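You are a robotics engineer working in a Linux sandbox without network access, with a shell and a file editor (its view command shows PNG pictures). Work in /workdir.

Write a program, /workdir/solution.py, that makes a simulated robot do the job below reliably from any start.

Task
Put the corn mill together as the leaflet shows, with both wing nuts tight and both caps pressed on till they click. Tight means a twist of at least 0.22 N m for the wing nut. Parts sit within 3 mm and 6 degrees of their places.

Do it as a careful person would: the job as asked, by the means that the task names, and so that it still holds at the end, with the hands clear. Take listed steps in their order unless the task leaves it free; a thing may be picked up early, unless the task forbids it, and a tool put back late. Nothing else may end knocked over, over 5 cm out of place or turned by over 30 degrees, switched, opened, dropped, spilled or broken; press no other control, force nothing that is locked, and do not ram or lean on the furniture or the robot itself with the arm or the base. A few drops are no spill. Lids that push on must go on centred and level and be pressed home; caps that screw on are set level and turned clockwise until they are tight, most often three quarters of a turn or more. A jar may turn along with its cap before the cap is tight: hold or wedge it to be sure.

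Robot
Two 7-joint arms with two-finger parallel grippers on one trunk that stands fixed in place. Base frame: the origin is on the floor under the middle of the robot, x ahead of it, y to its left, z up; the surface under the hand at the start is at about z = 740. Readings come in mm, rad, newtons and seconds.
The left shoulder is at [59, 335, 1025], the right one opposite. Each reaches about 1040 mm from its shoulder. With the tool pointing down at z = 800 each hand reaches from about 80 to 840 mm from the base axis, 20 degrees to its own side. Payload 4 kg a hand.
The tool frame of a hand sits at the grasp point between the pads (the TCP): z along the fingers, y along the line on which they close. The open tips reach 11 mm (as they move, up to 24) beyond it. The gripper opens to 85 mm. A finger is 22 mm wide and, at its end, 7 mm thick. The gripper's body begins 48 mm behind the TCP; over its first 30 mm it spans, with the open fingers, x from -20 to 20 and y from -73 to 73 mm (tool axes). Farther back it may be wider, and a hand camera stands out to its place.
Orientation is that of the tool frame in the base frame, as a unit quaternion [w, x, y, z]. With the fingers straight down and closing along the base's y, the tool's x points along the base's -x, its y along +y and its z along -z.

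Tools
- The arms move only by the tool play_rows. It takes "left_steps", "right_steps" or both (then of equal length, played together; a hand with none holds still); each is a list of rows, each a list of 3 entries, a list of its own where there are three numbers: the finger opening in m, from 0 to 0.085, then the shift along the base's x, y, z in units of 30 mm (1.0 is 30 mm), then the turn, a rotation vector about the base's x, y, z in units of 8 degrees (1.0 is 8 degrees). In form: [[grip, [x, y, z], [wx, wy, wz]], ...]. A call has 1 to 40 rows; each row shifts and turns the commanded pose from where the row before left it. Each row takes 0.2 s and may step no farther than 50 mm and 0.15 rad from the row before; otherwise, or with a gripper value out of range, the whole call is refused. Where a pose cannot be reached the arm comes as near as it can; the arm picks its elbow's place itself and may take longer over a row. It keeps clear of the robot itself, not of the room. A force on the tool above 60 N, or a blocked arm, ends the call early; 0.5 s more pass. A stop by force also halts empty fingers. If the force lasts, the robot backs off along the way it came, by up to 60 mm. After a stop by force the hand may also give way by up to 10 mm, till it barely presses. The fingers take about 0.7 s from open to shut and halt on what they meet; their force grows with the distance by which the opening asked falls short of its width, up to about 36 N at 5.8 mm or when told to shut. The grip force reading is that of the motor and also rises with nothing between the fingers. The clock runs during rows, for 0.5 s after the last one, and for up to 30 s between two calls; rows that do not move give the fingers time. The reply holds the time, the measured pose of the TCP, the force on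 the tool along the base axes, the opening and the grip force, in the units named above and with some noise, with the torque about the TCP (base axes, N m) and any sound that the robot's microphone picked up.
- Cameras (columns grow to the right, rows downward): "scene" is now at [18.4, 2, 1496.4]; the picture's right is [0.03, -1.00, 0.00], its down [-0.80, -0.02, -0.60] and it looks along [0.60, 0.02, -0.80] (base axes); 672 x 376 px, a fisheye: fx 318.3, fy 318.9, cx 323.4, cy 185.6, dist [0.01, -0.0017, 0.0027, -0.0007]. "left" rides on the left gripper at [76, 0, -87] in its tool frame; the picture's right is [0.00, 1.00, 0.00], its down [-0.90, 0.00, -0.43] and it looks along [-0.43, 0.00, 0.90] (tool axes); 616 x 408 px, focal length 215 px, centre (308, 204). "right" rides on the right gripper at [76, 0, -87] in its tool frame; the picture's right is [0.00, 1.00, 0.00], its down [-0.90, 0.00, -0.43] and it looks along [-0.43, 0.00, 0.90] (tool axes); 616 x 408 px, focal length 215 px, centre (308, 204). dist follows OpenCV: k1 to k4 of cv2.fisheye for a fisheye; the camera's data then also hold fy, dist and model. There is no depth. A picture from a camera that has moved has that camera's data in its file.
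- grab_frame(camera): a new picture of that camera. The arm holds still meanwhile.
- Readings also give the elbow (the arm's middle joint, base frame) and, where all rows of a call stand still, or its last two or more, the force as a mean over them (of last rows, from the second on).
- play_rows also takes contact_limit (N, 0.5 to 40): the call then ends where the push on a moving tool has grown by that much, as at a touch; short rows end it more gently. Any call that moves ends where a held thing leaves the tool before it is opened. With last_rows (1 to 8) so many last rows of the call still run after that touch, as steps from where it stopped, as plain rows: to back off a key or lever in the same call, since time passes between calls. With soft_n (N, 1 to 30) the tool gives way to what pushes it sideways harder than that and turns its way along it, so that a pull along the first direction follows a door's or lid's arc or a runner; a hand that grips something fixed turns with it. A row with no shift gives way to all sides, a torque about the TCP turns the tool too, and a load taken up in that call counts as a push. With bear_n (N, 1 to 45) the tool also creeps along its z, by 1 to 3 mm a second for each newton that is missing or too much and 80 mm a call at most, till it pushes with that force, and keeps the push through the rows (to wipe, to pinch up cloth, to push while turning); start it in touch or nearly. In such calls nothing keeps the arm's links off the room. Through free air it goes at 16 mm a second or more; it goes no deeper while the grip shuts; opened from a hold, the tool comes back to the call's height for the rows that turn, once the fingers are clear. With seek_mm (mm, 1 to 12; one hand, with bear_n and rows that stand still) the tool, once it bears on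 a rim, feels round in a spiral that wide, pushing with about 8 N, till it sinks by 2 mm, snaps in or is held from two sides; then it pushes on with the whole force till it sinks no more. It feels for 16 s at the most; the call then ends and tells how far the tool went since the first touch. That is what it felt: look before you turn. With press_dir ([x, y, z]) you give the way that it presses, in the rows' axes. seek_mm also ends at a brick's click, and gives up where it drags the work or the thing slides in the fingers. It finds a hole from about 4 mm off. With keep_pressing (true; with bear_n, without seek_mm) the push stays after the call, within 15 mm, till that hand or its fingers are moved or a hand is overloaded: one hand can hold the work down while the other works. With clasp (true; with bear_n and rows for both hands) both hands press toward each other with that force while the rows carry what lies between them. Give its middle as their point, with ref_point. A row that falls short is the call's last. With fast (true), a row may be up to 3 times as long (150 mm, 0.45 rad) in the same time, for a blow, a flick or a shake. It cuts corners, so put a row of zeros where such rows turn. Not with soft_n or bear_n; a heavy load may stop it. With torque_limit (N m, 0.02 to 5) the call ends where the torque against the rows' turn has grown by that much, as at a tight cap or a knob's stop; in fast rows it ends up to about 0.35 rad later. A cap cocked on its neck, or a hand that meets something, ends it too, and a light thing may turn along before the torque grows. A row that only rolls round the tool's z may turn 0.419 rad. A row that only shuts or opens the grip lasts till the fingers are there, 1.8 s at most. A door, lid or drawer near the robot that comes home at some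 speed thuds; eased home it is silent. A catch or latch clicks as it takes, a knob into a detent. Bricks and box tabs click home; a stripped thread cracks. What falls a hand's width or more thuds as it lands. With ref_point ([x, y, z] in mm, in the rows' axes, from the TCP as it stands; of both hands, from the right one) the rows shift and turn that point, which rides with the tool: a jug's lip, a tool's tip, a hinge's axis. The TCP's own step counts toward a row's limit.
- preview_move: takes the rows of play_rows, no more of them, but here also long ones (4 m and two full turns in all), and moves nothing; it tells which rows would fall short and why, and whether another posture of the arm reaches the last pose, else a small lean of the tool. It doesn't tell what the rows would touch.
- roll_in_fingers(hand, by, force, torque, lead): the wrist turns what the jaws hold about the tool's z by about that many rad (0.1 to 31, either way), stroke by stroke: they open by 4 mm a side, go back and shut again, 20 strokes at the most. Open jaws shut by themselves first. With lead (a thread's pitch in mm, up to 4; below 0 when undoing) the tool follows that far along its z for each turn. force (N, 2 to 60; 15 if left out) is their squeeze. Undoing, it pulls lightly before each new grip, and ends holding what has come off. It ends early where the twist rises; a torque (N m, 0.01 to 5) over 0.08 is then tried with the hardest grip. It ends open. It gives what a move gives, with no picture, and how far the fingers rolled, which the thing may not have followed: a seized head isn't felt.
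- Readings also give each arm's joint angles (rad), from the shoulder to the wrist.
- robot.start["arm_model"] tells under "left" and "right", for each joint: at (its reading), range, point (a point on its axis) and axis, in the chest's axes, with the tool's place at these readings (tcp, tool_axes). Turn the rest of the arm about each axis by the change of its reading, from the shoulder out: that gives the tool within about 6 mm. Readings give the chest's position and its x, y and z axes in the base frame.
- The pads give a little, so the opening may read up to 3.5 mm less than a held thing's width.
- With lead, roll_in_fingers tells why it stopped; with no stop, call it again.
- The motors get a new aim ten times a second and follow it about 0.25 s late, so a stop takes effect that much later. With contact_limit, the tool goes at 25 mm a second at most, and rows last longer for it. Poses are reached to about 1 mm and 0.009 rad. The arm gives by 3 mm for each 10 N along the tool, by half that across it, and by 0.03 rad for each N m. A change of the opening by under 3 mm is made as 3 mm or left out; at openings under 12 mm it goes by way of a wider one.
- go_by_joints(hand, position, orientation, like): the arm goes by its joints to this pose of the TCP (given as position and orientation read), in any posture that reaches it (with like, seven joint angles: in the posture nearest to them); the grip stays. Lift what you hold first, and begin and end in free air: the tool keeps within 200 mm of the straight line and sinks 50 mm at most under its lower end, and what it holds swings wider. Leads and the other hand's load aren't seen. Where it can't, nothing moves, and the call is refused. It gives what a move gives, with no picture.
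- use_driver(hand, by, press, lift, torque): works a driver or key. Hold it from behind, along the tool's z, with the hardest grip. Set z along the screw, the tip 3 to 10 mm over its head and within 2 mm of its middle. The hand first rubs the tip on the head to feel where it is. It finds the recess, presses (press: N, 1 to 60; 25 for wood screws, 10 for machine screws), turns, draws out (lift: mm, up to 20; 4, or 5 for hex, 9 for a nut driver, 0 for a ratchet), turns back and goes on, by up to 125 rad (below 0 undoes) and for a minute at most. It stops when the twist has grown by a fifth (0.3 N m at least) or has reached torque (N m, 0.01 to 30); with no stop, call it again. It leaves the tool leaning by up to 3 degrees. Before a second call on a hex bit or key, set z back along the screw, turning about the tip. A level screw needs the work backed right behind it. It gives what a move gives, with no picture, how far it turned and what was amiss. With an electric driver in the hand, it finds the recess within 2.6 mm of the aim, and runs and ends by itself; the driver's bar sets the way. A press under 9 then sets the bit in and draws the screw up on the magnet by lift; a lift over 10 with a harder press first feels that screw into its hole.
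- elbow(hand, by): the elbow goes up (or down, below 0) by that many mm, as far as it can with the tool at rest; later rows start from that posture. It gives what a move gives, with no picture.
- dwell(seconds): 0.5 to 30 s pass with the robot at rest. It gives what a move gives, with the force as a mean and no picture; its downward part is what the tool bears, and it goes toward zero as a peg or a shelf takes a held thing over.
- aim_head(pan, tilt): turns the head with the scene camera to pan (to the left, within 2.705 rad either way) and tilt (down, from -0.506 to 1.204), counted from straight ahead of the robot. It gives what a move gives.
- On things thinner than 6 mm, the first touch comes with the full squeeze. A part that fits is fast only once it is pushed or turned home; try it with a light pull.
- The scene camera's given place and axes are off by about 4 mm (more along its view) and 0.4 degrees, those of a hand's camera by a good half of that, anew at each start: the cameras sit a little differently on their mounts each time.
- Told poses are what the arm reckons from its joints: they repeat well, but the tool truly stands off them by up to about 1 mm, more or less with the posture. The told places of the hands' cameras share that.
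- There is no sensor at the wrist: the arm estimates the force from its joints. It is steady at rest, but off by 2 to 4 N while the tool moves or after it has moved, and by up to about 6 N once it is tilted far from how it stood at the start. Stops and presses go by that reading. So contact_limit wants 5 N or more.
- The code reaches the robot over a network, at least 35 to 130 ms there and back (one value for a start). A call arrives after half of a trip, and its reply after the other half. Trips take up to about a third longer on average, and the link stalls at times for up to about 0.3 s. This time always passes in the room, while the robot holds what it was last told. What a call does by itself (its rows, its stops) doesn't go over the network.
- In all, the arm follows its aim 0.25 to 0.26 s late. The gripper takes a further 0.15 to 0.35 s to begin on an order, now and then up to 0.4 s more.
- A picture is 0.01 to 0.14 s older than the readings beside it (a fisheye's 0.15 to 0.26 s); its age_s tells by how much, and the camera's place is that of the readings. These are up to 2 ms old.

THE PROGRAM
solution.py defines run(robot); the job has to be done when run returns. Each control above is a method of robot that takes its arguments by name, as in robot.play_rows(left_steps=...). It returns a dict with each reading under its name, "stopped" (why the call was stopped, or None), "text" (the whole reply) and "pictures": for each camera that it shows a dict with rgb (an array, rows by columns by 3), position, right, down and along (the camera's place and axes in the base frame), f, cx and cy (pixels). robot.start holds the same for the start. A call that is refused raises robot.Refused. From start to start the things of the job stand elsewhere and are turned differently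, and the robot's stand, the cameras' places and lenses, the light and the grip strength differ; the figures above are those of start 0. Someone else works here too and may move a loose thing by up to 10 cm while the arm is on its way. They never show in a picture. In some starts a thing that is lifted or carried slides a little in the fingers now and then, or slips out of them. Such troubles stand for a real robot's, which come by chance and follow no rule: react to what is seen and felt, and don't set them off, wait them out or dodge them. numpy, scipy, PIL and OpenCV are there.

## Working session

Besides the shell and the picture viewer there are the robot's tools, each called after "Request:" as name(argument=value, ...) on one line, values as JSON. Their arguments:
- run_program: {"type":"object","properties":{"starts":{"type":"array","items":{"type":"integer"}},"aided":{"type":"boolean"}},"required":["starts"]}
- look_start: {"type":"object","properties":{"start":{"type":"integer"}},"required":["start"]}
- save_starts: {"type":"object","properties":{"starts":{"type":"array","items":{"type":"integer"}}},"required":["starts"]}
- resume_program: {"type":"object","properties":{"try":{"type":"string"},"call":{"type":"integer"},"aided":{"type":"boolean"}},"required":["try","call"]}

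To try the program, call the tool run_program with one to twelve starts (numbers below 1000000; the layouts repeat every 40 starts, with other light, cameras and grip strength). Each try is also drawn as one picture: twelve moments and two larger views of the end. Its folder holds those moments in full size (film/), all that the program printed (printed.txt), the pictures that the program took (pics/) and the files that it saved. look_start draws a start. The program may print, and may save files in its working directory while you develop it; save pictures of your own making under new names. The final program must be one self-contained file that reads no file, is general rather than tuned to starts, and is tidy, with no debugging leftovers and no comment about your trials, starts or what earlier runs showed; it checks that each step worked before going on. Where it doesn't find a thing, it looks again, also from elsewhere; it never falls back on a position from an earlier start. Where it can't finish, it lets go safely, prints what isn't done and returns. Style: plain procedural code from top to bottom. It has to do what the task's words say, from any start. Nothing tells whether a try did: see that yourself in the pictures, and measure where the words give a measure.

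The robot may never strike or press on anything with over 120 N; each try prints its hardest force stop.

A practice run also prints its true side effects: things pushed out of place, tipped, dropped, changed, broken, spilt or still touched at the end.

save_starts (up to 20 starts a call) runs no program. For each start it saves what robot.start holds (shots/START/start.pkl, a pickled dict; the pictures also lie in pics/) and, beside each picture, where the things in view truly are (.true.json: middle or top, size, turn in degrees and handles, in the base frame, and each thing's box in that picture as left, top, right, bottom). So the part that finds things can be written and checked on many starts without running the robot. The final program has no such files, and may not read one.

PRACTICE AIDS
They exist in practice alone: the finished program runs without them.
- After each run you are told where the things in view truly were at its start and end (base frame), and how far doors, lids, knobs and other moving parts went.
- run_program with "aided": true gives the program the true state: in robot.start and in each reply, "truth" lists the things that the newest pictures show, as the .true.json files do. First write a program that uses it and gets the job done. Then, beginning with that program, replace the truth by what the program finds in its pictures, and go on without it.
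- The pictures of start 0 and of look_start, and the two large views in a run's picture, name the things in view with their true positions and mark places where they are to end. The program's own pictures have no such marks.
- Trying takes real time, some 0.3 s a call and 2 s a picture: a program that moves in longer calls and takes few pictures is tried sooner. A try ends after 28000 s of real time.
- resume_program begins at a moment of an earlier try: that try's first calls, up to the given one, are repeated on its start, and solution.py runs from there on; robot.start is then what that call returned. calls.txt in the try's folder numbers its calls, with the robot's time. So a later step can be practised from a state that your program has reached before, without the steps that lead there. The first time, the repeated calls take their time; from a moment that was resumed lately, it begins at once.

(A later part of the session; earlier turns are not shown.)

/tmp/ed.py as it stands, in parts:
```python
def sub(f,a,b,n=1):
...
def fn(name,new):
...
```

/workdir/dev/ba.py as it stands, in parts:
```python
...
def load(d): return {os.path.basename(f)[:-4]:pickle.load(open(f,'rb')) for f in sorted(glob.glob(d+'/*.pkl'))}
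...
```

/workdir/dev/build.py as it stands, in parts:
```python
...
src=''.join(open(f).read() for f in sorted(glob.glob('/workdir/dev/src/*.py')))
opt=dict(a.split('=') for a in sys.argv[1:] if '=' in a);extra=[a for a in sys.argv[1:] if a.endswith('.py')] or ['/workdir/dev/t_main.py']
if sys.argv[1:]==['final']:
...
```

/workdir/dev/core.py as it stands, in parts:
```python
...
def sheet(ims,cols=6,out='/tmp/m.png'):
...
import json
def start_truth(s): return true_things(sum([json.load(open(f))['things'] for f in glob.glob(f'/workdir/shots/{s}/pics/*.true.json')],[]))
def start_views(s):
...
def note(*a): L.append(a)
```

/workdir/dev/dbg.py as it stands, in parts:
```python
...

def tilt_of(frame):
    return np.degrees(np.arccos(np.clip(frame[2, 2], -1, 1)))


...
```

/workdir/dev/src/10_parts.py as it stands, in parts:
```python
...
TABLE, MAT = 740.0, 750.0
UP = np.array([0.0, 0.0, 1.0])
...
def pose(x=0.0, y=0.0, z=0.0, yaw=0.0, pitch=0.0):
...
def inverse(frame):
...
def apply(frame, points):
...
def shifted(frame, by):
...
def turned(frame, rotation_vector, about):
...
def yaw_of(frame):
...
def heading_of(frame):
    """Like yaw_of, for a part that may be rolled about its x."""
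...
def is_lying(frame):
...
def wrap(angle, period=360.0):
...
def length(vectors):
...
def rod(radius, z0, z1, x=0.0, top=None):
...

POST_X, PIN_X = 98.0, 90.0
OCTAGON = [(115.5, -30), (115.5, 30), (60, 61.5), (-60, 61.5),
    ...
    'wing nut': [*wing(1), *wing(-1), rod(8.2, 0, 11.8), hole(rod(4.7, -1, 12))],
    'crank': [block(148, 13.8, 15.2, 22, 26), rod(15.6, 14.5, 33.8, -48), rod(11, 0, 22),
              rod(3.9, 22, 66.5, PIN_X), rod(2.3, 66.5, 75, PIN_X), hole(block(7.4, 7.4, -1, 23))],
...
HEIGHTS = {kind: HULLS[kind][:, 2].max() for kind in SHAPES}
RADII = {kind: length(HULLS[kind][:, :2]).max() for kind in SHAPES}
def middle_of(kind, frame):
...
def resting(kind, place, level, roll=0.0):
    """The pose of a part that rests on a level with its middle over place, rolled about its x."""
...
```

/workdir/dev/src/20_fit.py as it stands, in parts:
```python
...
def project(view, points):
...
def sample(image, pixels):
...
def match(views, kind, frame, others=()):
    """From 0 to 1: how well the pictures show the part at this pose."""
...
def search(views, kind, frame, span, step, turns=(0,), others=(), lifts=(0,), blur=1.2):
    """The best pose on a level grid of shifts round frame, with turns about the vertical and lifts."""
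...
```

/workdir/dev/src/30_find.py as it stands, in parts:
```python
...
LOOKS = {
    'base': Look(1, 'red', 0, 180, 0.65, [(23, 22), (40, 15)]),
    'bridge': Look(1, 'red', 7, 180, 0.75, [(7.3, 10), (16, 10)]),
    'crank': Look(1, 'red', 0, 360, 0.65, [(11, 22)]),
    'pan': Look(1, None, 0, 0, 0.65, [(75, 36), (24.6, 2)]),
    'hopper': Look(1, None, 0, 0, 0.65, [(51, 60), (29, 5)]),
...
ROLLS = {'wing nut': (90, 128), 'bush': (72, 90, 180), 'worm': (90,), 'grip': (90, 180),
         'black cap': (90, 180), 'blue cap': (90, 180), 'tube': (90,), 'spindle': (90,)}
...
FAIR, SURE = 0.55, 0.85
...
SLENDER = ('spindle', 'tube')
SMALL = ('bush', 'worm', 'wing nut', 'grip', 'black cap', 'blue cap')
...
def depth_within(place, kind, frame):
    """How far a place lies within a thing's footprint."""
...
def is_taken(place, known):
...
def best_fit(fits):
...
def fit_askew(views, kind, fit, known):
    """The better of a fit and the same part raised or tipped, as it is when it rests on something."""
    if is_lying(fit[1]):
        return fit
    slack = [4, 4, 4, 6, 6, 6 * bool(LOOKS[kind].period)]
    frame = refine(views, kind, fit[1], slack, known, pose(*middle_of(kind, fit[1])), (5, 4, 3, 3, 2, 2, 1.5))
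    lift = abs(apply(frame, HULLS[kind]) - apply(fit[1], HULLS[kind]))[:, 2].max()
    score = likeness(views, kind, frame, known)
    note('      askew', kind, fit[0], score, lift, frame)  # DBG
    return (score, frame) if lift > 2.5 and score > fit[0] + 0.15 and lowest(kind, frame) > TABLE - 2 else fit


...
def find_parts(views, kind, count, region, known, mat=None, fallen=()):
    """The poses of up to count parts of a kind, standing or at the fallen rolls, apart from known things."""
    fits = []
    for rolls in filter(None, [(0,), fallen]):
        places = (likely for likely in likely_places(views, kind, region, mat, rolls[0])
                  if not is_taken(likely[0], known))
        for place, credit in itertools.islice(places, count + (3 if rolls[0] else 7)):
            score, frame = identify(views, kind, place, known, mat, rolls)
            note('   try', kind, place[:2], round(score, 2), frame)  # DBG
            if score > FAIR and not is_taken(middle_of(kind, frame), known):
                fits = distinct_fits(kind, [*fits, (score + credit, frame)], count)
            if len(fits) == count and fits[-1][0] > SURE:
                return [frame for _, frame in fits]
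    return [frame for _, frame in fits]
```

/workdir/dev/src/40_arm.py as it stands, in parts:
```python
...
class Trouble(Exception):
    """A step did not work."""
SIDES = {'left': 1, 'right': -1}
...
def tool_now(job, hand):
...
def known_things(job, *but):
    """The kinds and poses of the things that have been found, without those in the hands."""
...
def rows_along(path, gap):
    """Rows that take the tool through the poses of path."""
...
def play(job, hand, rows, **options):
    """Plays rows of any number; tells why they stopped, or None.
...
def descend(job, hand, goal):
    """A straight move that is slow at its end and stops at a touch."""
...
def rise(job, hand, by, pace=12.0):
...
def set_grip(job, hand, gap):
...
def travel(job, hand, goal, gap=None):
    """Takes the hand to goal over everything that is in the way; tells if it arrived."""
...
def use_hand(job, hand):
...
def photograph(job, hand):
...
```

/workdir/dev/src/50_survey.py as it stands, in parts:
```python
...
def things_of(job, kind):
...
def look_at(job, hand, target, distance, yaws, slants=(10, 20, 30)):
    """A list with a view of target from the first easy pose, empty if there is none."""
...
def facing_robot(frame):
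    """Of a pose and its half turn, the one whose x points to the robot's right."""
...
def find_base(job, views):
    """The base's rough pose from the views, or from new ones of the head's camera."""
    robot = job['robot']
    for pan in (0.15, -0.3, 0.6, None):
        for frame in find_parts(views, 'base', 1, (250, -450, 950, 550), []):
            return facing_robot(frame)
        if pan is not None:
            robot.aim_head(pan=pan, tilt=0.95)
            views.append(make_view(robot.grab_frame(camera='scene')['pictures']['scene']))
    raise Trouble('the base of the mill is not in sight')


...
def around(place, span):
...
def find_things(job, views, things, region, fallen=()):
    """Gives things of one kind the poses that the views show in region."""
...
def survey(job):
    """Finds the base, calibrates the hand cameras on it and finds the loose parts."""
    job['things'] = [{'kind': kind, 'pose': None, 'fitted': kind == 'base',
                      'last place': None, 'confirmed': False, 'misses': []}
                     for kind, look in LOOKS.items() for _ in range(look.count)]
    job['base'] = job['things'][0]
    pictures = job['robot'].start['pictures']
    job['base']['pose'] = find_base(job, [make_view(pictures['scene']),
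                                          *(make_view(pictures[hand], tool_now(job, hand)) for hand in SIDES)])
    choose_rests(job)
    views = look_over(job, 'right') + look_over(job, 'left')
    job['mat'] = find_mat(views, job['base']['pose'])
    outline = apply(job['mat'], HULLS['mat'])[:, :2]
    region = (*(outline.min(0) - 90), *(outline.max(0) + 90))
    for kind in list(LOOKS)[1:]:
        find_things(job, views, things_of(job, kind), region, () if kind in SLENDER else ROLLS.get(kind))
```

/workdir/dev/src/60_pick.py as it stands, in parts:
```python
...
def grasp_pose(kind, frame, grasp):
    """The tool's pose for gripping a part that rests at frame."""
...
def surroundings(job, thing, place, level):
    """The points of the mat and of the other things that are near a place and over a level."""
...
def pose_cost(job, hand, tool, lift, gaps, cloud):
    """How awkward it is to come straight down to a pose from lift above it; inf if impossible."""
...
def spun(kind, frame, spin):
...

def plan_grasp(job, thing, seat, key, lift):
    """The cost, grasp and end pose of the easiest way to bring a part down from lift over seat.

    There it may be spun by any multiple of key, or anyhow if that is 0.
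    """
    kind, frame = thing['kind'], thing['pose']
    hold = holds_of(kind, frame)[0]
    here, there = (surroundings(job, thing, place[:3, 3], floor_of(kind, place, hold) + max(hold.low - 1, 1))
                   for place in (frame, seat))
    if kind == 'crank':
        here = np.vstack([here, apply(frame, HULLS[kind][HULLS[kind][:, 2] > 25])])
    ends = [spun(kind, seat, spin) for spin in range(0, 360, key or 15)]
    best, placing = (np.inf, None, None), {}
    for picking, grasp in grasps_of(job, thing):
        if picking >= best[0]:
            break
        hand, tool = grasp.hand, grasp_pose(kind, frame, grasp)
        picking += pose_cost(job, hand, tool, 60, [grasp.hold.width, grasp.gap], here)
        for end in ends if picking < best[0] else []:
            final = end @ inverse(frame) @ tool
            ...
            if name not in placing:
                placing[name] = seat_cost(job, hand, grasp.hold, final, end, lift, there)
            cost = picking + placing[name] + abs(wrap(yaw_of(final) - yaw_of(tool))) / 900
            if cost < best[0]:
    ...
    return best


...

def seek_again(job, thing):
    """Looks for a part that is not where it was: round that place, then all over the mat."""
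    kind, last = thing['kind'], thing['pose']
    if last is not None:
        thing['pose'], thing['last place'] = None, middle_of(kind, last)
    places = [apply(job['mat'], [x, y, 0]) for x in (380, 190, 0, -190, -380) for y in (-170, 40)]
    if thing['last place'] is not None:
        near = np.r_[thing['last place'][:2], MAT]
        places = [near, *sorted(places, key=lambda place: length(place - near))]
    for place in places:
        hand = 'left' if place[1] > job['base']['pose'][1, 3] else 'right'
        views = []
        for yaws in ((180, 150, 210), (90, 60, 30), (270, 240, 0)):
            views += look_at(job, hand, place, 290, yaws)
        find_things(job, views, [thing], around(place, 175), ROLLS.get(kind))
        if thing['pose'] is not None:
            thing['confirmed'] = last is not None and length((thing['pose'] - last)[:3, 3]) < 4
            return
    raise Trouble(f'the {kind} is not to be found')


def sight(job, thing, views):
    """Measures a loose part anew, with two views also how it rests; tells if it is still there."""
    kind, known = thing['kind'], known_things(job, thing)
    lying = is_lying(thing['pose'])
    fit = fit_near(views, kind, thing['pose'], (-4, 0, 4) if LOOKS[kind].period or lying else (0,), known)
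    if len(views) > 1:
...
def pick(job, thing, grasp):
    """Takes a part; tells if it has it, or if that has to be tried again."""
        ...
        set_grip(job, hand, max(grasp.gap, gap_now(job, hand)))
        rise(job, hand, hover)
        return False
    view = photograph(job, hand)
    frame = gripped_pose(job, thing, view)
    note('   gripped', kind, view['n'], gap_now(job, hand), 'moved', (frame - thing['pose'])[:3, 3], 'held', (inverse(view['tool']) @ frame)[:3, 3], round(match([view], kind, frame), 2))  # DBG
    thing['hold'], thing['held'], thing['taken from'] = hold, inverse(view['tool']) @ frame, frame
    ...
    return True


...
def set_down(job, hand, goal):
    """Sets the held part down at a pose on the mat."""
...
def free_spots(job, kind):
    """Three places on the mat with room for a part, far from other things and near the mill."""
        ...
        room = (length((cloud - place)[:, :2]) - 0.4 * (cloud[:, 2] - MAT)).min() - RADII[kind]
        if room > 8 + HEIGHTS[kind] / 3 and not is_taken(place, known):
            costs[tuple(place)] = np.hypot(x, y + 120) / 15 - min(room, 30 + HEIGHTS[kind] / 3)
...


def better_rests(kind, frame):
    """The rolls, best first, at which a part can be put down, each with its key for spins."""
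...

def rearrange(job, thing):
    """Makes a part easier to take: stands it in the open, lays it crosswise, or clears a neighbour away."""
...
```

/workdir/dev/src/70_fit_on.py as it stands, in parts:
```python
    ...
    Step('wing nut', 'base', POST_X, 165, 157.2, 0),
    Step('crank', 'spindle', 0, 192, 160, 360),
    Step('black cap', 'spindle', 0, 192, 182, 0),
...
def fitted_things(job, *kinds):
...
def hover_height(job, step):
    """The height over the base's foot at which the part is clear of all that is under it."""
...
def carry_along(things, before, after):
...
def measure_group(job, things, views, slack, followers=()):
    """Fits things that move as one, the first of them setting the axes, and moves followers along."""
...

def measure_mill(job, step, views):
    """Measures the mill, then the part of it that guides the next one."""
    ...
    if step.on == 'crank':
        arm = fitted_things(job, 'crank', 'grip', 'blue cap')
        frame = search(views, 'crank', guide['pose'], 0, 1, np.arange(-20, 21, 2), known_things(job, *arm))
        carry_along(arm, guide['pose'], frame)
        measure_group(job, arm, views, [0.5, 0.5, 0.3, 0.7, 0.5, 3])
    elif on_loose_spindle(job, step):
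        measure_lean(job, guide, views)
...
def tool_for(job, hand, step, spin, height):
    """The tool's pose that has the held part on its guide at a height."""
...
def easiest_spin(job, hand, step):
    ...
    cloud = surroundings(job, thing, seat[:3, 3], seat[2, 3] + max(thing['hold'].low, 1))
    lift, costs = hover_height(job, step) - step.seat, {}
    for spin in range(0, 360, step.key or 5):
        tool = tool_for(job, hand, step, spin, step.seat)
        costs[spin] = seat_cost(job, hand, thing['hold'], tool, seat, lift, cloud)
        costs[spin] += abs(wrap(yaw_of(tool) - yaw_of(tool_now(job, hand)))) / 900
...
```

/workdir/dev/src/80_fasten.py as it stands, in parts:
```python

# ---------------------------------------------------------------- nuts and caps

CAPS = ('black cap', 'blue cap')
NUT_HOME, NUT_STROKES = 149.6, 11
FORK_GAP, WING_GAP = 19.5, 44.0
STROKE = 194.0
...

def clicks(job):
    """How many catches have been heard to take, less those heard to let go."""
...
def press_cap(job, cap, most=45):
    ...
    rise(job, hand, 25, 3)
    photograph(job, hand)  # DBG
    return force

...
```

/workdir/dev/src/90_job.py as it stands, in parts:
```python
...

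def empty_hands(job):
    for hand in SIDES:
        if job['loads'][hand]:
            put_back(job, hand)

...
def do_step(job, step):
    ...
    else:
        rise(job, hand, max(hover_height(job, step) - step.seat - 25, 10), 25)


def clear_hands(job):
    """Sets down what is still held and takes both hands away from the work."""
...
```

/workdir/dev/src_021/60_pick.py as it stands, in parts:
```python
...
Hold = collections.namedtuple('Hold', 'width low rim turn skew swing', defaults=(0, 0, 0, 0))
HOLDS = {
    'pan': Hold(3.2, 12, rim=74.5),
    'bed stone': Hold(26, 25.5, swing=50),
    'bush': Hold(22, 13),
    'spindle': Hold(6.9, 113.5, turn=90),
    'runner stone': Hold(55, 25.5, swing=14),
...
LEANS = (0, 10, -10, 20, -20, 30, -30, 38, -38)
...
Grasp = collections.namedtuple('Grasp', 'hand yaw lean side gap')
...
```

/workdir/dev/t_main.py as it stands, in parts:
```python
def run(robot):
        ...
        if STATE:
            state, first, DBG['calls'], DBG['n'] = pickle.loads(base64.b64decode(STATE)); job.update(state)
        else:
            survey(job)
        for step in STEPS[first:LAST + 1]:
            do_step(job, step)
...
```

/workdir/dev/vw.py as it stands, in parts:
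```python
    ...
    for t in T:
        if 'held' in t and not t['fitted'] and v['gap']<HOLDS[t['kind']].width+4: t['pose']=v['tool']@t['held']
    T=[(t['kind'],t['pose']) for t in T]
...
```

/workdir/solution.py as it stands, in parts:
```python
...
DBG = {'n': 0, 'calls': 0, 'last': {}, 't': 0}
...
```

```bash
cd /workdir/dev; export OMP_NUM_THREADS=1; python3 - <<'E'
import glob,re,collections
o=collections.defaultdict(lambda:[[],[]])
for f in glob.glob('/workdir/runs/021*/log.txt'):
    for l in open(f):
        m=re.match(r'   sight (.*?) \[(\d+)(, \d+)?\] (\S+)',l)
        if m: o[m[1]][bool(m[3])].append(float(m[4]))
for k,v in o.items(): print(k,sorted(v[0])[:5],sorted(v[1])[:5])
E
python3 - <<'E'
from ed import *
sub('10',"POST_X, PIN_X = 98.0, 90.0","POST_X, PIN_X, WEIGHT_X = 98.0, 90.0, -48.0")
sub('10',"rod(15.6, 14.5, 33.8, -48)","rod(15.6, 14.5, 33.8, WEIGHT_X)")
sub('30','"""The poses of up to count parts of a kind, standing or at the fallen rolls, apart from known things."""','"""The fits of up to count parts of a kind, standing or at the fallen rolls, apart from known things."""')
sub('30',"return [frame for _, frame in fits]","return fits",2)
sub('50',"for frame in find_parts(views, 'base'","for _, frame in find_parts(views, 'base'")
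fn('find_things','')
sub('50',"""        find_things(job, views, things_of(job, kind), region, () if kind in SLENDER else ROLLS.get(kind))
""","""        fallen = () if kind in SLENDER else ROLLS.get(kind)
        fits = find_parts(views, kind, LOOKS[kind].count, region, known_things(job), job['mat'], fallen)
        for thing, (score, frame) in zip(things_of(job, kind), fits):
            thing['pose'] = frame
            note('found', kind, score, frame, middle_of(kind, inverse(job['mat']) @ frame))  # DBG
""".replace("(score, frame)","(_, frame)").replace("kind, score,","kind, _,"))
fn('seek_again','''
def seek_again(job, thing):
    """Looks for a part that is not where it was: round that place, then all over the mat."""
    kind, last, fits = thing['kind'], thing['pose'], []
    if last is not None:
        thing['pose'], thing['last place'] = None, middle_of(kind, last)
    places = [apply(job['mat'], [x, y, 0]) for x in (380, 190, 0, -190, -380) for y in (-150, 40)]
    if thing['last place'] is not None:
        near = np.r_[thing['last place'][:2], MAT]
        places = [near, *sorted(places, key=lambda place: length(place - near))]
    for place in places:
        hand = 'left' if place[1] > job['base']['pose'][1, 3] else 'right'
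        views = [view for yaws in ((180, 150, 210), (90, 60, 30), (270, 240, 0))
                 for view in look_at(job, hand, place, 270 + HEIGHTS[kind], yaws)]
        if views:
            fits += find_parts(views, kind, 1, around(place, 175), known_things(job), job['mat'], ROLLS.get(kind))
        note('   seek', kind, place, [view['n'] for view in views], *fits[-1:])  # DBG
        if fits and best_fit(fits)[0] > SURE:
            break
    if not fits:
        raise Trouble(f'the {kind} is not to be found')
    thing['pose'] = best_fit(fits)[1]
    thing['confirmed'] = last is not None and length((thing['pose'] - last)[:3, 3]) < 4
    if not thing['confirmed']:
        thing['misses'] = []
''')
sub('60',"""        rise(job, hand, hover)
        return False
""","""        rise(job, hand, hover)
        if len(thing['misses']) == 2:
            seek_again(job, thing)
        return False
""")
sub('60','''def plan_grasp(job, thing, seat, key, lift):
    """The cost, grasp and end pose of the easiest way to bring a part down from lift over seat.

    There it may be spun by any multiple of key, or anyhow if that is 0.
    """''','''def plan_grasp(job, thing, seat, key, lift):
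    """The cost, grasp and end pose of the easiest way to bring a part down from lift over seat."""''')
fn('spun','''
def spins_of(kind, key):
    """The turns that a key allows (any, if it is 0), with their costs: the crank would have to be swung back."""
    return {spin: 10 + abs(wrap(spin)) / 30 if kind == 'crank' and spin else 0 for spin in range(0, 360, key or 15)}
''')
sub('60',"    ends = [spun(kind, seat, spin) for spin in range(0, 360, key or 15)]\n","    ends = [(turned(seat, spin * UP, middle_of(kind, seat)), cost) for spin, cost in spins_of(kind, key).items()]\n")
sub('60',"for end in ends if","for end, cost in ends if")
sub('60',"cost = picking + placing[name]","cost += picking + placing[name]")
sub('70',"""    lift, costs = hover_height(job, step) - step.seat, {}
    for spin in range(0, 360, step.key or 5):
        tool = tool_for(job, hand, step, spin, step.seat)
        costs[spin] = seat_cost""","""    lift, costs = hover_height(job, step) - step.seat, spins_of(step.kind, step.key or 5)
    for spin in costs:
        tool = tool_for(job, hand, step, spin, step.seat)
        costs[spin] += seat_cost""")
sub('70',"192, 160, 360)","192, 160, 90)")
sub('70',"""        arm = fitted_things(job, 'crank', 'grip', 'blue cap')
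        frame = search(views, 'crank', guide['pose'], 0, 1, np.arange(-20, 21, 2), known_things(job, *arm))
        carry_along(arm, guide['pose'], frame)
        measure_group(job, arm, views, [0.5, 0.5, 0.3, 0.7, 0.5, 3])
""","""        measure_crank(job, views)
""")
sub('70','''def measure_mill(''','''def crank_group(job):
    return fitted_things(job, 'crank', 'grip', 'blue cap')


def measure_crank(job, views):
    group = crank_group(job)
    frame = group[0]['pose']
    carry_along(group, frame, search(views, 'crank', frame, 0, 1, range(-30, 31, 2), known_things(job, *group)))
    measure_group(job, group, views, [0.5, 0.5, 0.3, 0.7, 0.5, 3])


def measure_mill(''')
sub('80','''def clicks(job):''','''def swing_plan(job, turn):
    """The hand, and its poses, for leading the crank's counterweight through a turn."""
    crank = crank_group(job)[0]
    frame, hold = crank['pose'], Hold(WEIGHT_GAP, 24.5)
    places = [apply(frame @ pose(yaw=part), [WEIGHT_X, 0, 0]) for part in np.linspace(0, turn, int(abs(turn) / 2) + 3)]
    cloud, plans = surroundings(job, crank, frame[:3, 3], frame[2, 3] + hold.low), []
    for hand, half, skew, lean in itertools.product(SIDES, (0, 180), (0, 20, -20), LEANS):
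        grasp = Grasp(hand, hold, yaw_of(frame) + turn / 2 + half + skew, lean, 0, 0)
        tools = [grasp_pose('crank', pose(*place), grasp) for place in places]
        cost = max(pose_cost(job, hand, tool, 25, [WEIGHT_GAP], cloud) for tool in (tools[0], tools[-1]))
        plans.append((cost + (lean / 22) ** 2 + abs(skew) / 5, hand, tools))
    return min(plans, key=lambda plan: plan[0])


def swing_crank(job):
    """Turns the crank to where the leaflet has it, with the fingers loose about its counterweight."""
    for _ in range(4):
        frame = crank_group(job)[0]['pose']
        turn = np.clip(wrap(yaw_of(job['base']['pose']) - yaw_of(frame)), -95, 95)
        note('   swing', turn)  # DBG
        if abs(turn) < 3:
            return
        cost, hand, tools = swing_plan(job, turn + 1.5 * np.sign(turn))
        if cost == np.inf:
            return
        use_hand(job, hand)
        if travel(job, hand, shifted(tools[0], 25 * UP), WEIGHT_GAP + 14) and not descend(job, hand, tools[0]):
            set_grip(job, hand, WEIGHT_GAP)
            play(job, hand, rows_along(tools, WEIGHT_GAP), contact_limit=20)
            set_grip(job, hand, WEIGHT_GAP + 14)
            weight = apply(tool_now(job, hand) @ inverse(tools[0]) @ frame, [WEIGHT_X, 0, 0])
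            x, y, _ = apply(inverse(frame), weight) / WEIGHT_X
            carry_along(crank_group(job), frame, turned(frame, np.degrees(np.arctan2(y, x)) * UP, frame[:3, 3]))
        rise(job, hand, 55)
        measure_crank(job, [photograph(job, hand)])


def clicks(job):''')
sub('80',"FORK_GAP, WING_GAP = 19.5, 44.0","FORK_GAP, WING_GAP, WEIGHT_GAP = 19.5, 44.0, 33.5")
sub('80',"nuts and caps\n","nuts, crank and caps\n")
sub('80',"""    photograph(job, hand)  # DBG
    return force""","""    set_grip(job, hand, 60.0)
    measure_crank(job, [photograph(job, hand)])
    return force""")
sub('90',"""10), 25)
""","""10), 25)
    if step.kind in ('crank', 'blue cap'):
        swing_crank(job)
""")
E
(python3 t4.py 021_start{3,5} 020_start6 > /tmp/o1 2>&1) & (python3 t4.py 021_start{8,19} 020_start10 > /tmp/o2 2>&1); wait; cat /tmp/o1 /tmp/o2
```

```text
pan [0.87, 0.88, 0.89, 0.9, 0.95] [0.87, 0.91, 0.94, 0.94, 0.97]
bed stone [0.94, 0.99, 0.99, 1.03, 1.03] [0.84, 0.88, 0.92, 0.92, 0.96]
bush [0.09, 0.95, 0.96, 0.97, 0.97] [0.81, 0.93, 0.94, 0.95, 0.96]
spindle [0.05, 0.37, 0.41, 0.47, 0.53] [0.45, 0.6, 0.82, 0.92, 1.11]
runner stone [0.15, 0.16, 1.01, 1.12, 1.13] [1.02, 1.04, 1.1, 1.1, 1.11]
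worm [1.0, 1.04, 1.06, 1.06, 1.06] [0.88, 0.91, 0.93, 1.01, 1.02]
hopper [0.72, 0.92, 0.93, 1.0, 1.03] [0.81, 0.9, 0.97, 0.98, 0.99]
tube [1.03, 1.1, 1.14, 1.14, 1.14] [0.98, 1.0, 1.02, 1.02, 1.04]
bridge [1.03, 1.03, 1.04, 1.05, 1.06] [0.97, 0.97, 0.97, 1.0, 1.0]
washer [0.32, 0.48, 0.51, 0.52, 0.73] [0.63, 0.7, 0.75, 0.78, 0.85]
wing nut [0.66, 0.73, 0.93, 1.11, 1.13] [0.97, 0.97, 1.02, 1.19, 1.24]
crank [1.12, 1.26] [1.1, 1.22]
black cap [0.72, 0.93] [0.69, 0.81]
grip [0.93, 1.02] [0.92, 0.99]
blue cap [1.09, 1.1, 1.12, 1.14] [0.59, 1.08, 1.09, 1.11]
021_start3 [642.  62.] runne:r-38/7 worm:r30/7 hoppe:r30/8 tube:r-30/6 wing :r20/6 0 wing :r-10/13 0 crank:l-20/6 0 blue :r-20/9 1 15 s
021_start5 [583.  99.] runne:l30/7 worm:l30/7 hoppe:l-30/8 0 wing :r10/6 0 [blue  r lean 0 -> 0 roll 0] [blue  r lean 0 -> 0 roll 0] [blue  r lean 0 -> 0 roll 0] [blue  r lean 0 -> 0 roll 0] black:NONE 0 0 49 s
020_start6 [496.  91.] runne:l30/7 worm:l30/7 hoppe:l-30/8 wing :l10/6 0 [wing  r lean 20 -> -16 roll 90] [wing  l lean 38 -> -52 roll 0] 0 0 0 17 s
021_start8 [604. 162.] runne:l-30/6 worm:l30/7 hoppe:l30/8 washe:l10/7 wing :l-20/6 0 wing :r-10/6 0 0 0 16 s
021_start19 [740.  79.] runne:l-30/7 worm:l-30/7 hoppe:l-38/8 tube:l-30/6 tube:r-20/6 bridg:r38/8 washe:l-10/6 washe:r-10/7 wing :r-38/9 7 wing :r-20/7 9 crank:l-20/20 black:r-30/8 9 15 16 s
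020_start10 [572.  56.] runne:r-38/6 worm:r30/7 hoppe:r30/8 wing :r20/7 0 [wing  r lean 10 -> -56 roll 25] 0 0 0 18 s
```

```bash
cd /workdir/dev; export OMP_NUM_THREADS=1; grep "black cap" ../runs/021_start5/log.txt | cut -c1-200; python3 vw.py 021_start5 3: 6: 11: 14:
```

```text
   try black cap [669.44 97.49] 1.17 [670.05 98.17 750. ]
found black cap <670.0 98.2 750.0 yaw -0.0 tilt 0.0>
== step 16 black cap call 517 t 1080
   plan black cap (15.58 (left 195 10 -1 40.8))
   sight black cap [142] 0.72 [0.56] <671.1 98.4 750.0 yaw -0.0 tilt 0.0> [1.08 0.26 0. ]
   sight black cap [142, 143] 0.69 [0.58 0.49] <670.9 98.0 750.0 yaw -0.0 tilt 0.0> [-0.27 -0.47 0. ]
   gripped black cap 144 20.4 moved [-0.13 0.13 0. ] held [-4.48 -0.03 29.64] [-4.52 -0.04 29.82] 0.12
== step 16h black cap call 527 t 1101
   measured black cap 147 [0.39 0.16 0. ] <-1.6 1.1 182.0 yaw 78.9 tilt 0.0> 0.74
```

View /tmp/m.png

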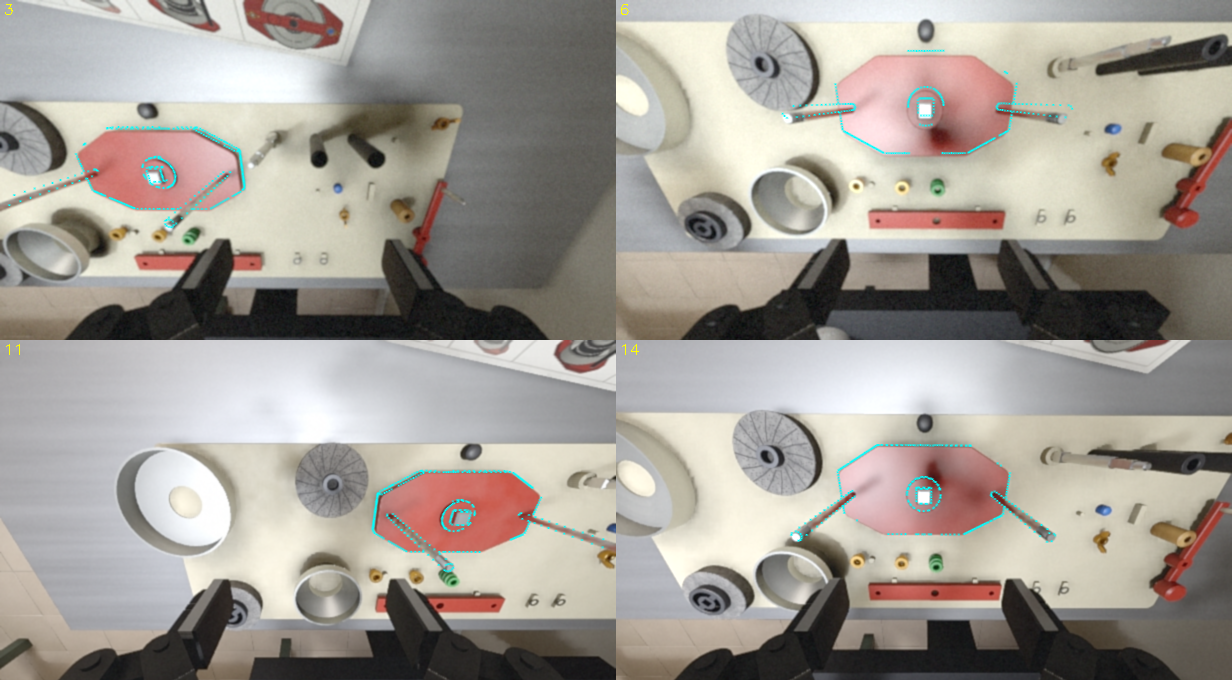

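```bash
cd /workdir/dev; export OMP_NUM_THREADS=1; python3 - <<'E'
from core import *
names=set()
for s in range(20):
    ts=sum([json.load(open(f))['things'] for f in glob.glob(f'/workdir/shots/{s}/pics/*.true.json')],[])
    names|={t['name'] for t in ts}
print(names)
ims=[]
for s in range(20):
    v=start_views(s)[0];T=start_truth(s);mat=facing_robot([f for k,f in T if k=='bridge'][0])@inverse(pose(20,-170,7))
    y,x=np.mgrid[520:-240:-4,-600:600:4];P=apply(mat,np.dstack([x,y,0*x-10.]))
    im=sample(v['rgb'],project(v,P));im=(np.clip(im/np.percentile(im,99),0,1)*255).astype(np.uint8)[:,:,::-1].copy();im[(520-125)//4,50:250:2]=(255,0,255);cv2.putText(im,str(s),(3,14),0,.5,(0,255,255),1);ims.append(im)
sheet(ims,4)
E
```

```text
{'steel spindle', 'wooden crank grip', 'wing nut', 'washer', 'furrowed bed stone', 'feed worm', 'crank arm', 'bridge bar', 'corn hopper', 'bronze bush', 'spacer tube', 'corn mill base', 'masa pan', 'runner stone'}
```

View /tmp/m.png

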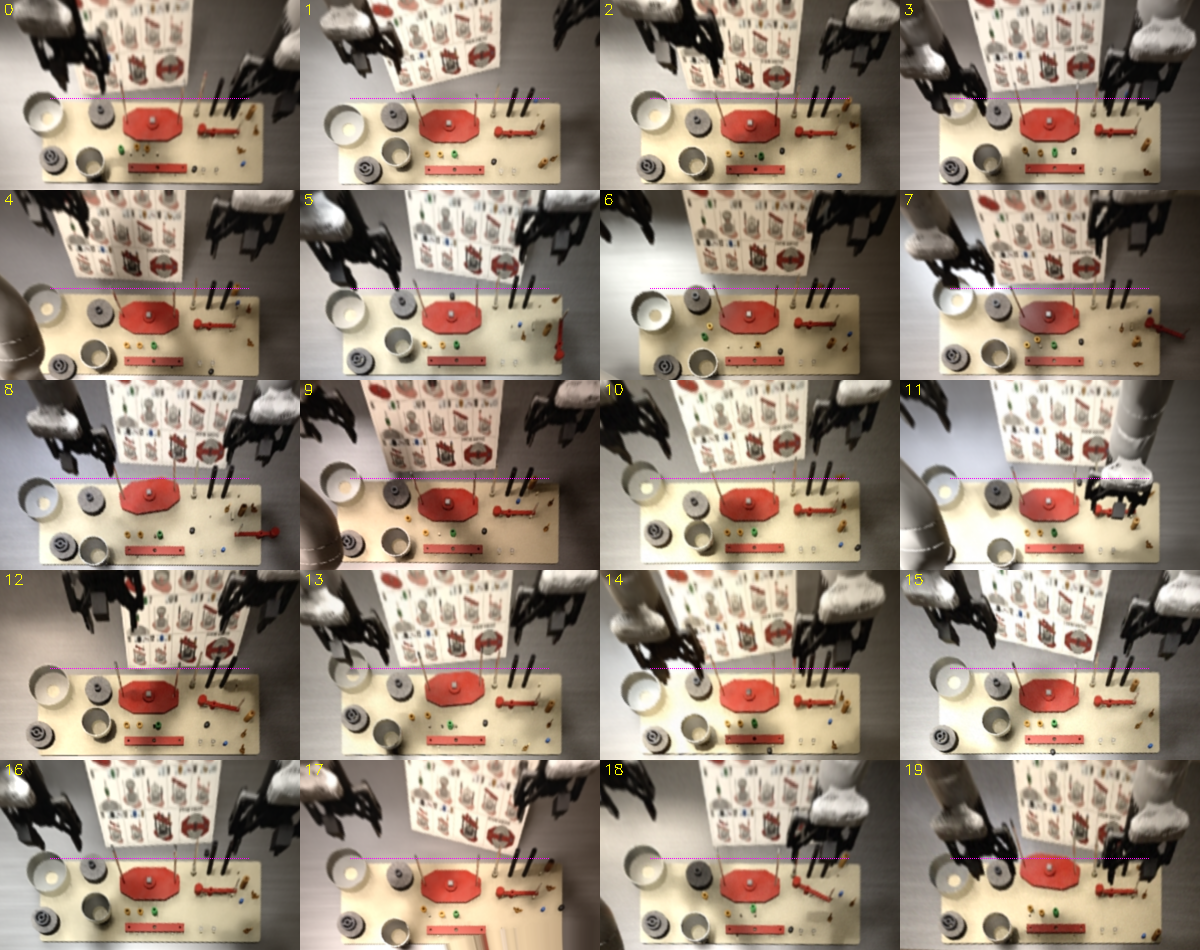

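```bash
cd /workdir/dev; export OMP_NUM_THREADS=1; python3 - <<'E'
from ed import *
fn('rearrange','''
def lay_out(job, thing):
    """Stands a part in the open, or lays it so that it can be stood up next; tells if there is a way to."""
    kind = thing['kind']
    for (roll, key), spot in itertools.product(better_rests(kind, thing['pose']), free_spots(job, kind)):
        _, grasp, goal = plan_grasp(job, thing, resting(kind, spot, MAT, roll), key, 50)
        if grasp:
            if pick(job, thing, grasp):
                set_down(job, grasp.hand, goal)
                thing['misses'] = []
                if not is_lying(goal):
                    thing['pose'] = pose(*spot, heading_of(goal))
            return True
    return False


def loose_near(job, place, reach):
    """The loose parts that come within reach of a place, the nearest first."""
    loose = [thing for thing in job['things'] if not thing['fitted'] and thing['pose'] is not None]
    depths = [depth_within(place, thing['kind'], thing['pose']) for thing in loose]
    return [loose[i] for i in np.argsort(depths)[::-1] if depths[i] > -reach]


def rearrange(job, thing):
    """Makes a part easier to take by laying it out, or else one of its neighbours."""
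    others = [other for other in loose_near(job, middle_of(thing['kind'], thing['pose']), 110) if other is not thing]
    if not any(lay_out(job, mover) for mover in [thing, *others]):
        raise Trouble(f"no hand can bring the {thing['kind']} to its place")


def clear_round_mill(job):
    """Lays out the parts that stand where the pan is to go, or too near for the fingers."""
    for _ in range(5):
        middle = job['base']['pose'][:3, 3]
        near = [thing for thing in loose_near(job, middle, RADII['pan'] + 18) if thing['kind'] in SMALL]
        if not any(lay_out(job, thing) for thing in near + loose_near(job, middle, RADII['pan'] + 5)):
            return
''')
sub('60',"if room > 8 + HEIGHTS[kind] / 3 and not is_taken(place, known):","""room = min(room, length(place - job['base']['pose'][:3, 3]) - RADII['pan'] - RADII[kind] - 20)
        if room > 8 + HEIGHTS[kind] / 3 and not is_taken(place, known):""")
sub('90',"""            empty_hands(job)
            hand = fetch""","""            empty_hands(job)
            if step.kind == 'pan':
                clear_round_mill(job)
            hand = fetch""")
E
python3 build.py last=6
```

```text
2210 lines
```

Request:
run_program(starts=[5,6], aided=true)

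```text
start 5: the program ran to its end; ended at 96 s after 45 calls; force stops 0; side effects: mill cap is still touched; picture: runs/022_start5/film.png
truly, at the start (base frame, mm): corn mill base middle [584.0, 99.0, 832.0], turned -90.0 degrees; masa pan middle [602.0, 503.0, 768.0], turned 44.0 degrees; furrowed bed stone middle [633.0, 287.0, 769.0], turned -9.0 degrees; bronze bush middle [477.0, 204.0, 760.0], turned -139.0 degrees; bronze bush middle [474.0, 134.0, 760.0], turned -90.0 degrees; steel spindle middle [634.0, -71.0, 822.0], turned -90.0 degrees; runner stone middle [411.0, 454.0, 769.0], turned 127.0 degrees; feed worm middle [474.0, 79.0, 765.0], turned -90.0 degrees; corn hopper middle [464.0, 289.0, 780.0], turned -90.0 degrees; spacer tube middle [634.0, -131.0, 811.0], turned -90.0 degrees; spacer tube middle [634.0, -186.0, 811.0], turned -90.0 degrees; bridge bar middle [414.0, 79.0, 762.0], turned -90.0 degrees; washer middle [414.0, -101.0, 758.0], turned -90.0 degrees; washer middle [414.0, -151.0, 758.0], turned -90.0 degrees; crank arm middle [493.0, -319.0, 788.0], turned -4.0 degrees; wooden crank grip middle [528.0, -269.0, 772.0], turned -107.0 degrees
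truly, at the end (base frame, mm): corn mill base middle [584.0, 99.0, 832.0], turned -90.0 degrees; masa pan middle [602.0, 503.0, 768.0], turned 44.0 degrees; furrowed bed stone middle [633.0, 287.0, 769.0], turned -9.0 degrees; bronze bush middle [477.0, 204.0, 760.0], turned -139.0 degrees; bronze bush middle [474.0, 134.0, 760.0], turned -90.0 degrees; steel spindle middle [634.0, -71.0, 822.0], turned -90.0 degrees; runner stone middle [411.0, 454.0, 769.0], turned 127.0 degrees; feed worm middle [474.0, 79.0, 765.0], turned -90.0 degrees; corn hopper middle [464.0, 289.0, 780.0], turned -90.0 degrees; spacer tube middle [634.0, -131.0, 811.0], turned -90.0 degrees; spacer tube middle [634.0, -186.0, 811.0], turned -90.0 degrees; bridge bar middle [414.0, 79.0, 762.0], turned -90.0 degrees; washer middle [414.0, -101.0, 758.0], turned -90.0 degrees; washer middle [414.0, -151.0, 758.0], turned -90.0 degrees; crank arm middle [493.0, -319.0, 788.0], turned -4.0 degrees; wooden crank grip middle [528.0, -269.0, 772.0], turned -107.0 degrees
_pickle.PicklingError: Can't pickle <class '<run_path>.Hold'>: import of module '<run_path>' failed

start 6: the program ran to its end; ended at 104 s after 43 calls; force stops 0; side effects: mill pan is still touched; picture: runs/022_start6/film.png
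truly, at the start (base frame, mm): corn mill base middle [496.0, 91.0, 832.0], turned -88.0 degrees; masa pan middle [493.0, 460.0, 768.0], turned 173.0 degrees; furrowed bed stone middle [554.0, 294.0, 769.0], turned 81.0 degrees; bronze bush middle [389.0, 54.0, 761.0], turned -177.0 degrees; bronze bush middle [452.0, 242.0, 760.0], turned 25.0 degrees; steel spindle middle [553.0, -76.0, 822.0], turned -88.0 degrees; runner stone middle [284.0, 399.0, 769.0], turned 179.0 degrees; feed worm middle [411.0, 260.0, 765.0], turned 88.0 degrees; corn hopper middle [293.0, 249.0, 780.0], turned 100.0 degrees; spacer tube middle [555.0, -136.0, 811.0], turned -88.0 degrees; spacer tube middle [558.0, -191.0, 811.0], turned -88.0 degrees; bridge bar middle [327.0, 64.0, 762.0], turned -88.0 degrees; washer middle [334.0, -116.0, 758.0], turned -88.0 degrees; washer middle [336.0, -166.0, 758.0], turned -88.0 degrees; crank arm middle [476.0, -163.0, 788.0], turned -88.0 degrees; wooden crank grip middle [402.0, -227.0, 772.0], turned 56.0 degrees
truly, at the end (base frame, mm): corn mill base middle [496.0, 91.0, 832.0], turned -88.0 degrees; masa pan middle [492.0, 462.0, 805.0], turned 171.0 degrees; furrowed bed stone middle [554.0, 294.0, 769.0], turned 81.0 degrees; bronze bush middle [389.0, 54.0, 761.0], turned -177.0 degrees; steel spindle middle [553.0, -76.0, 822.0], turned -88.0 degrees; runner stone middle [284.0, 399.0, 769.0], turned 179.0 degrees; feed worm middle [411.0, 260.0, 765.0], turned 88.0 degrees; corn hopper middle [293.0, 249.0, 780.0], turned 100.0 degrees; spacer tube middle [555.0, -136.0, 811.0], turned -88.0 degrees; spacer tube middle [558.0, -191.0, 811.0], turned -88.0 degrees; bridge bar middle [327.0, 64.0, 762.0], turned -88.0 degrees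; washer middle [334.0, -116.0, 758.0], turned -88.0 degrees; washer middle [336.0, -166.0, 758.0], turned -88.0 degrees; crank arm middle [476.0, -163.0, 788.0], turned -88.0 degrees; wooden crank grip middle [402.0, -227.0, 772.0], turned 56.0 degrees; wing nut middle [392.0, -286.0, 760.0], turned -23.0 degrees
_pickle.PicklingError: Can't pickle <class '<run_path>.Hold'>: import of module '<run_path>' failed
```

```bash
cd /workdir/dev; export OMP_NUM_THREADS=1; python3 - <<'E'
from ed import *
sub('dbg.py',"def tilt_of","import copyreg\ncopyreg.pickle(Hold, lambda hold: (tuple, (list(hold),)))\n\n\ndef tilt_of")
sub('t_main.py',"job.update(state)\n","job.update(state)\n            for t in job['things']:\n                if 'hold' in t: t['hold'] = Hold(*t['hold'])\n")
sub('vw.py',"HOLDS[t['kind']].width+4","t.get('hold',HOLDS[t['kind']])[0]+4")
E
./lg 022_start5 | cut -c1-200 | head -12; python3 build.py
```

```text
mount right [ 0.82 -1.3 -1.93] [ 0.05 0.01 -0.14] <583.7 99.7 750.0 yaw -90.1> [0.81 0.72 0.77 0.81 0.7 0.72 0.69 0.72]
mount left [-0.49 1.05 0.9 ] [0.28 0.15 0.02] <583.3 99.4 750.0 yaw -90.1> [0.83 0.8 0.78 0.8 0.79 0.73 0.73 0.72]
== step 0 pan call 34 t 64.9
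   plan black cap 2.234 (left 20.8 -0.07711 0 0 40.8) <483.3 -60.6 750.0>
   sight black cap [17] 1.12 [0.87] <670.3 98.0 750.0> [ 0.26 -0.02 0. ]
      askew black cap 0.8479 0.8642 2.429 <671.7 96.6 748.3 yaw 0.1 tilt 3.9>
   sight black cap [17, 18] 0.85 [0.87 0.45] <670.6 97.5 750.0> [ 0.22 -0.56 0. ]
   gripped black cap 19 20.7 moved [-0.47 -0.46 0. ] held [ 0.62 0.06 27.3 ] 0.26
Traceback (most recent call last):
  File "solution.py", line 2203, in run
    do_step(job, step)
    ~~~~~~~^^^^^^^^^^^
2216 lines
```

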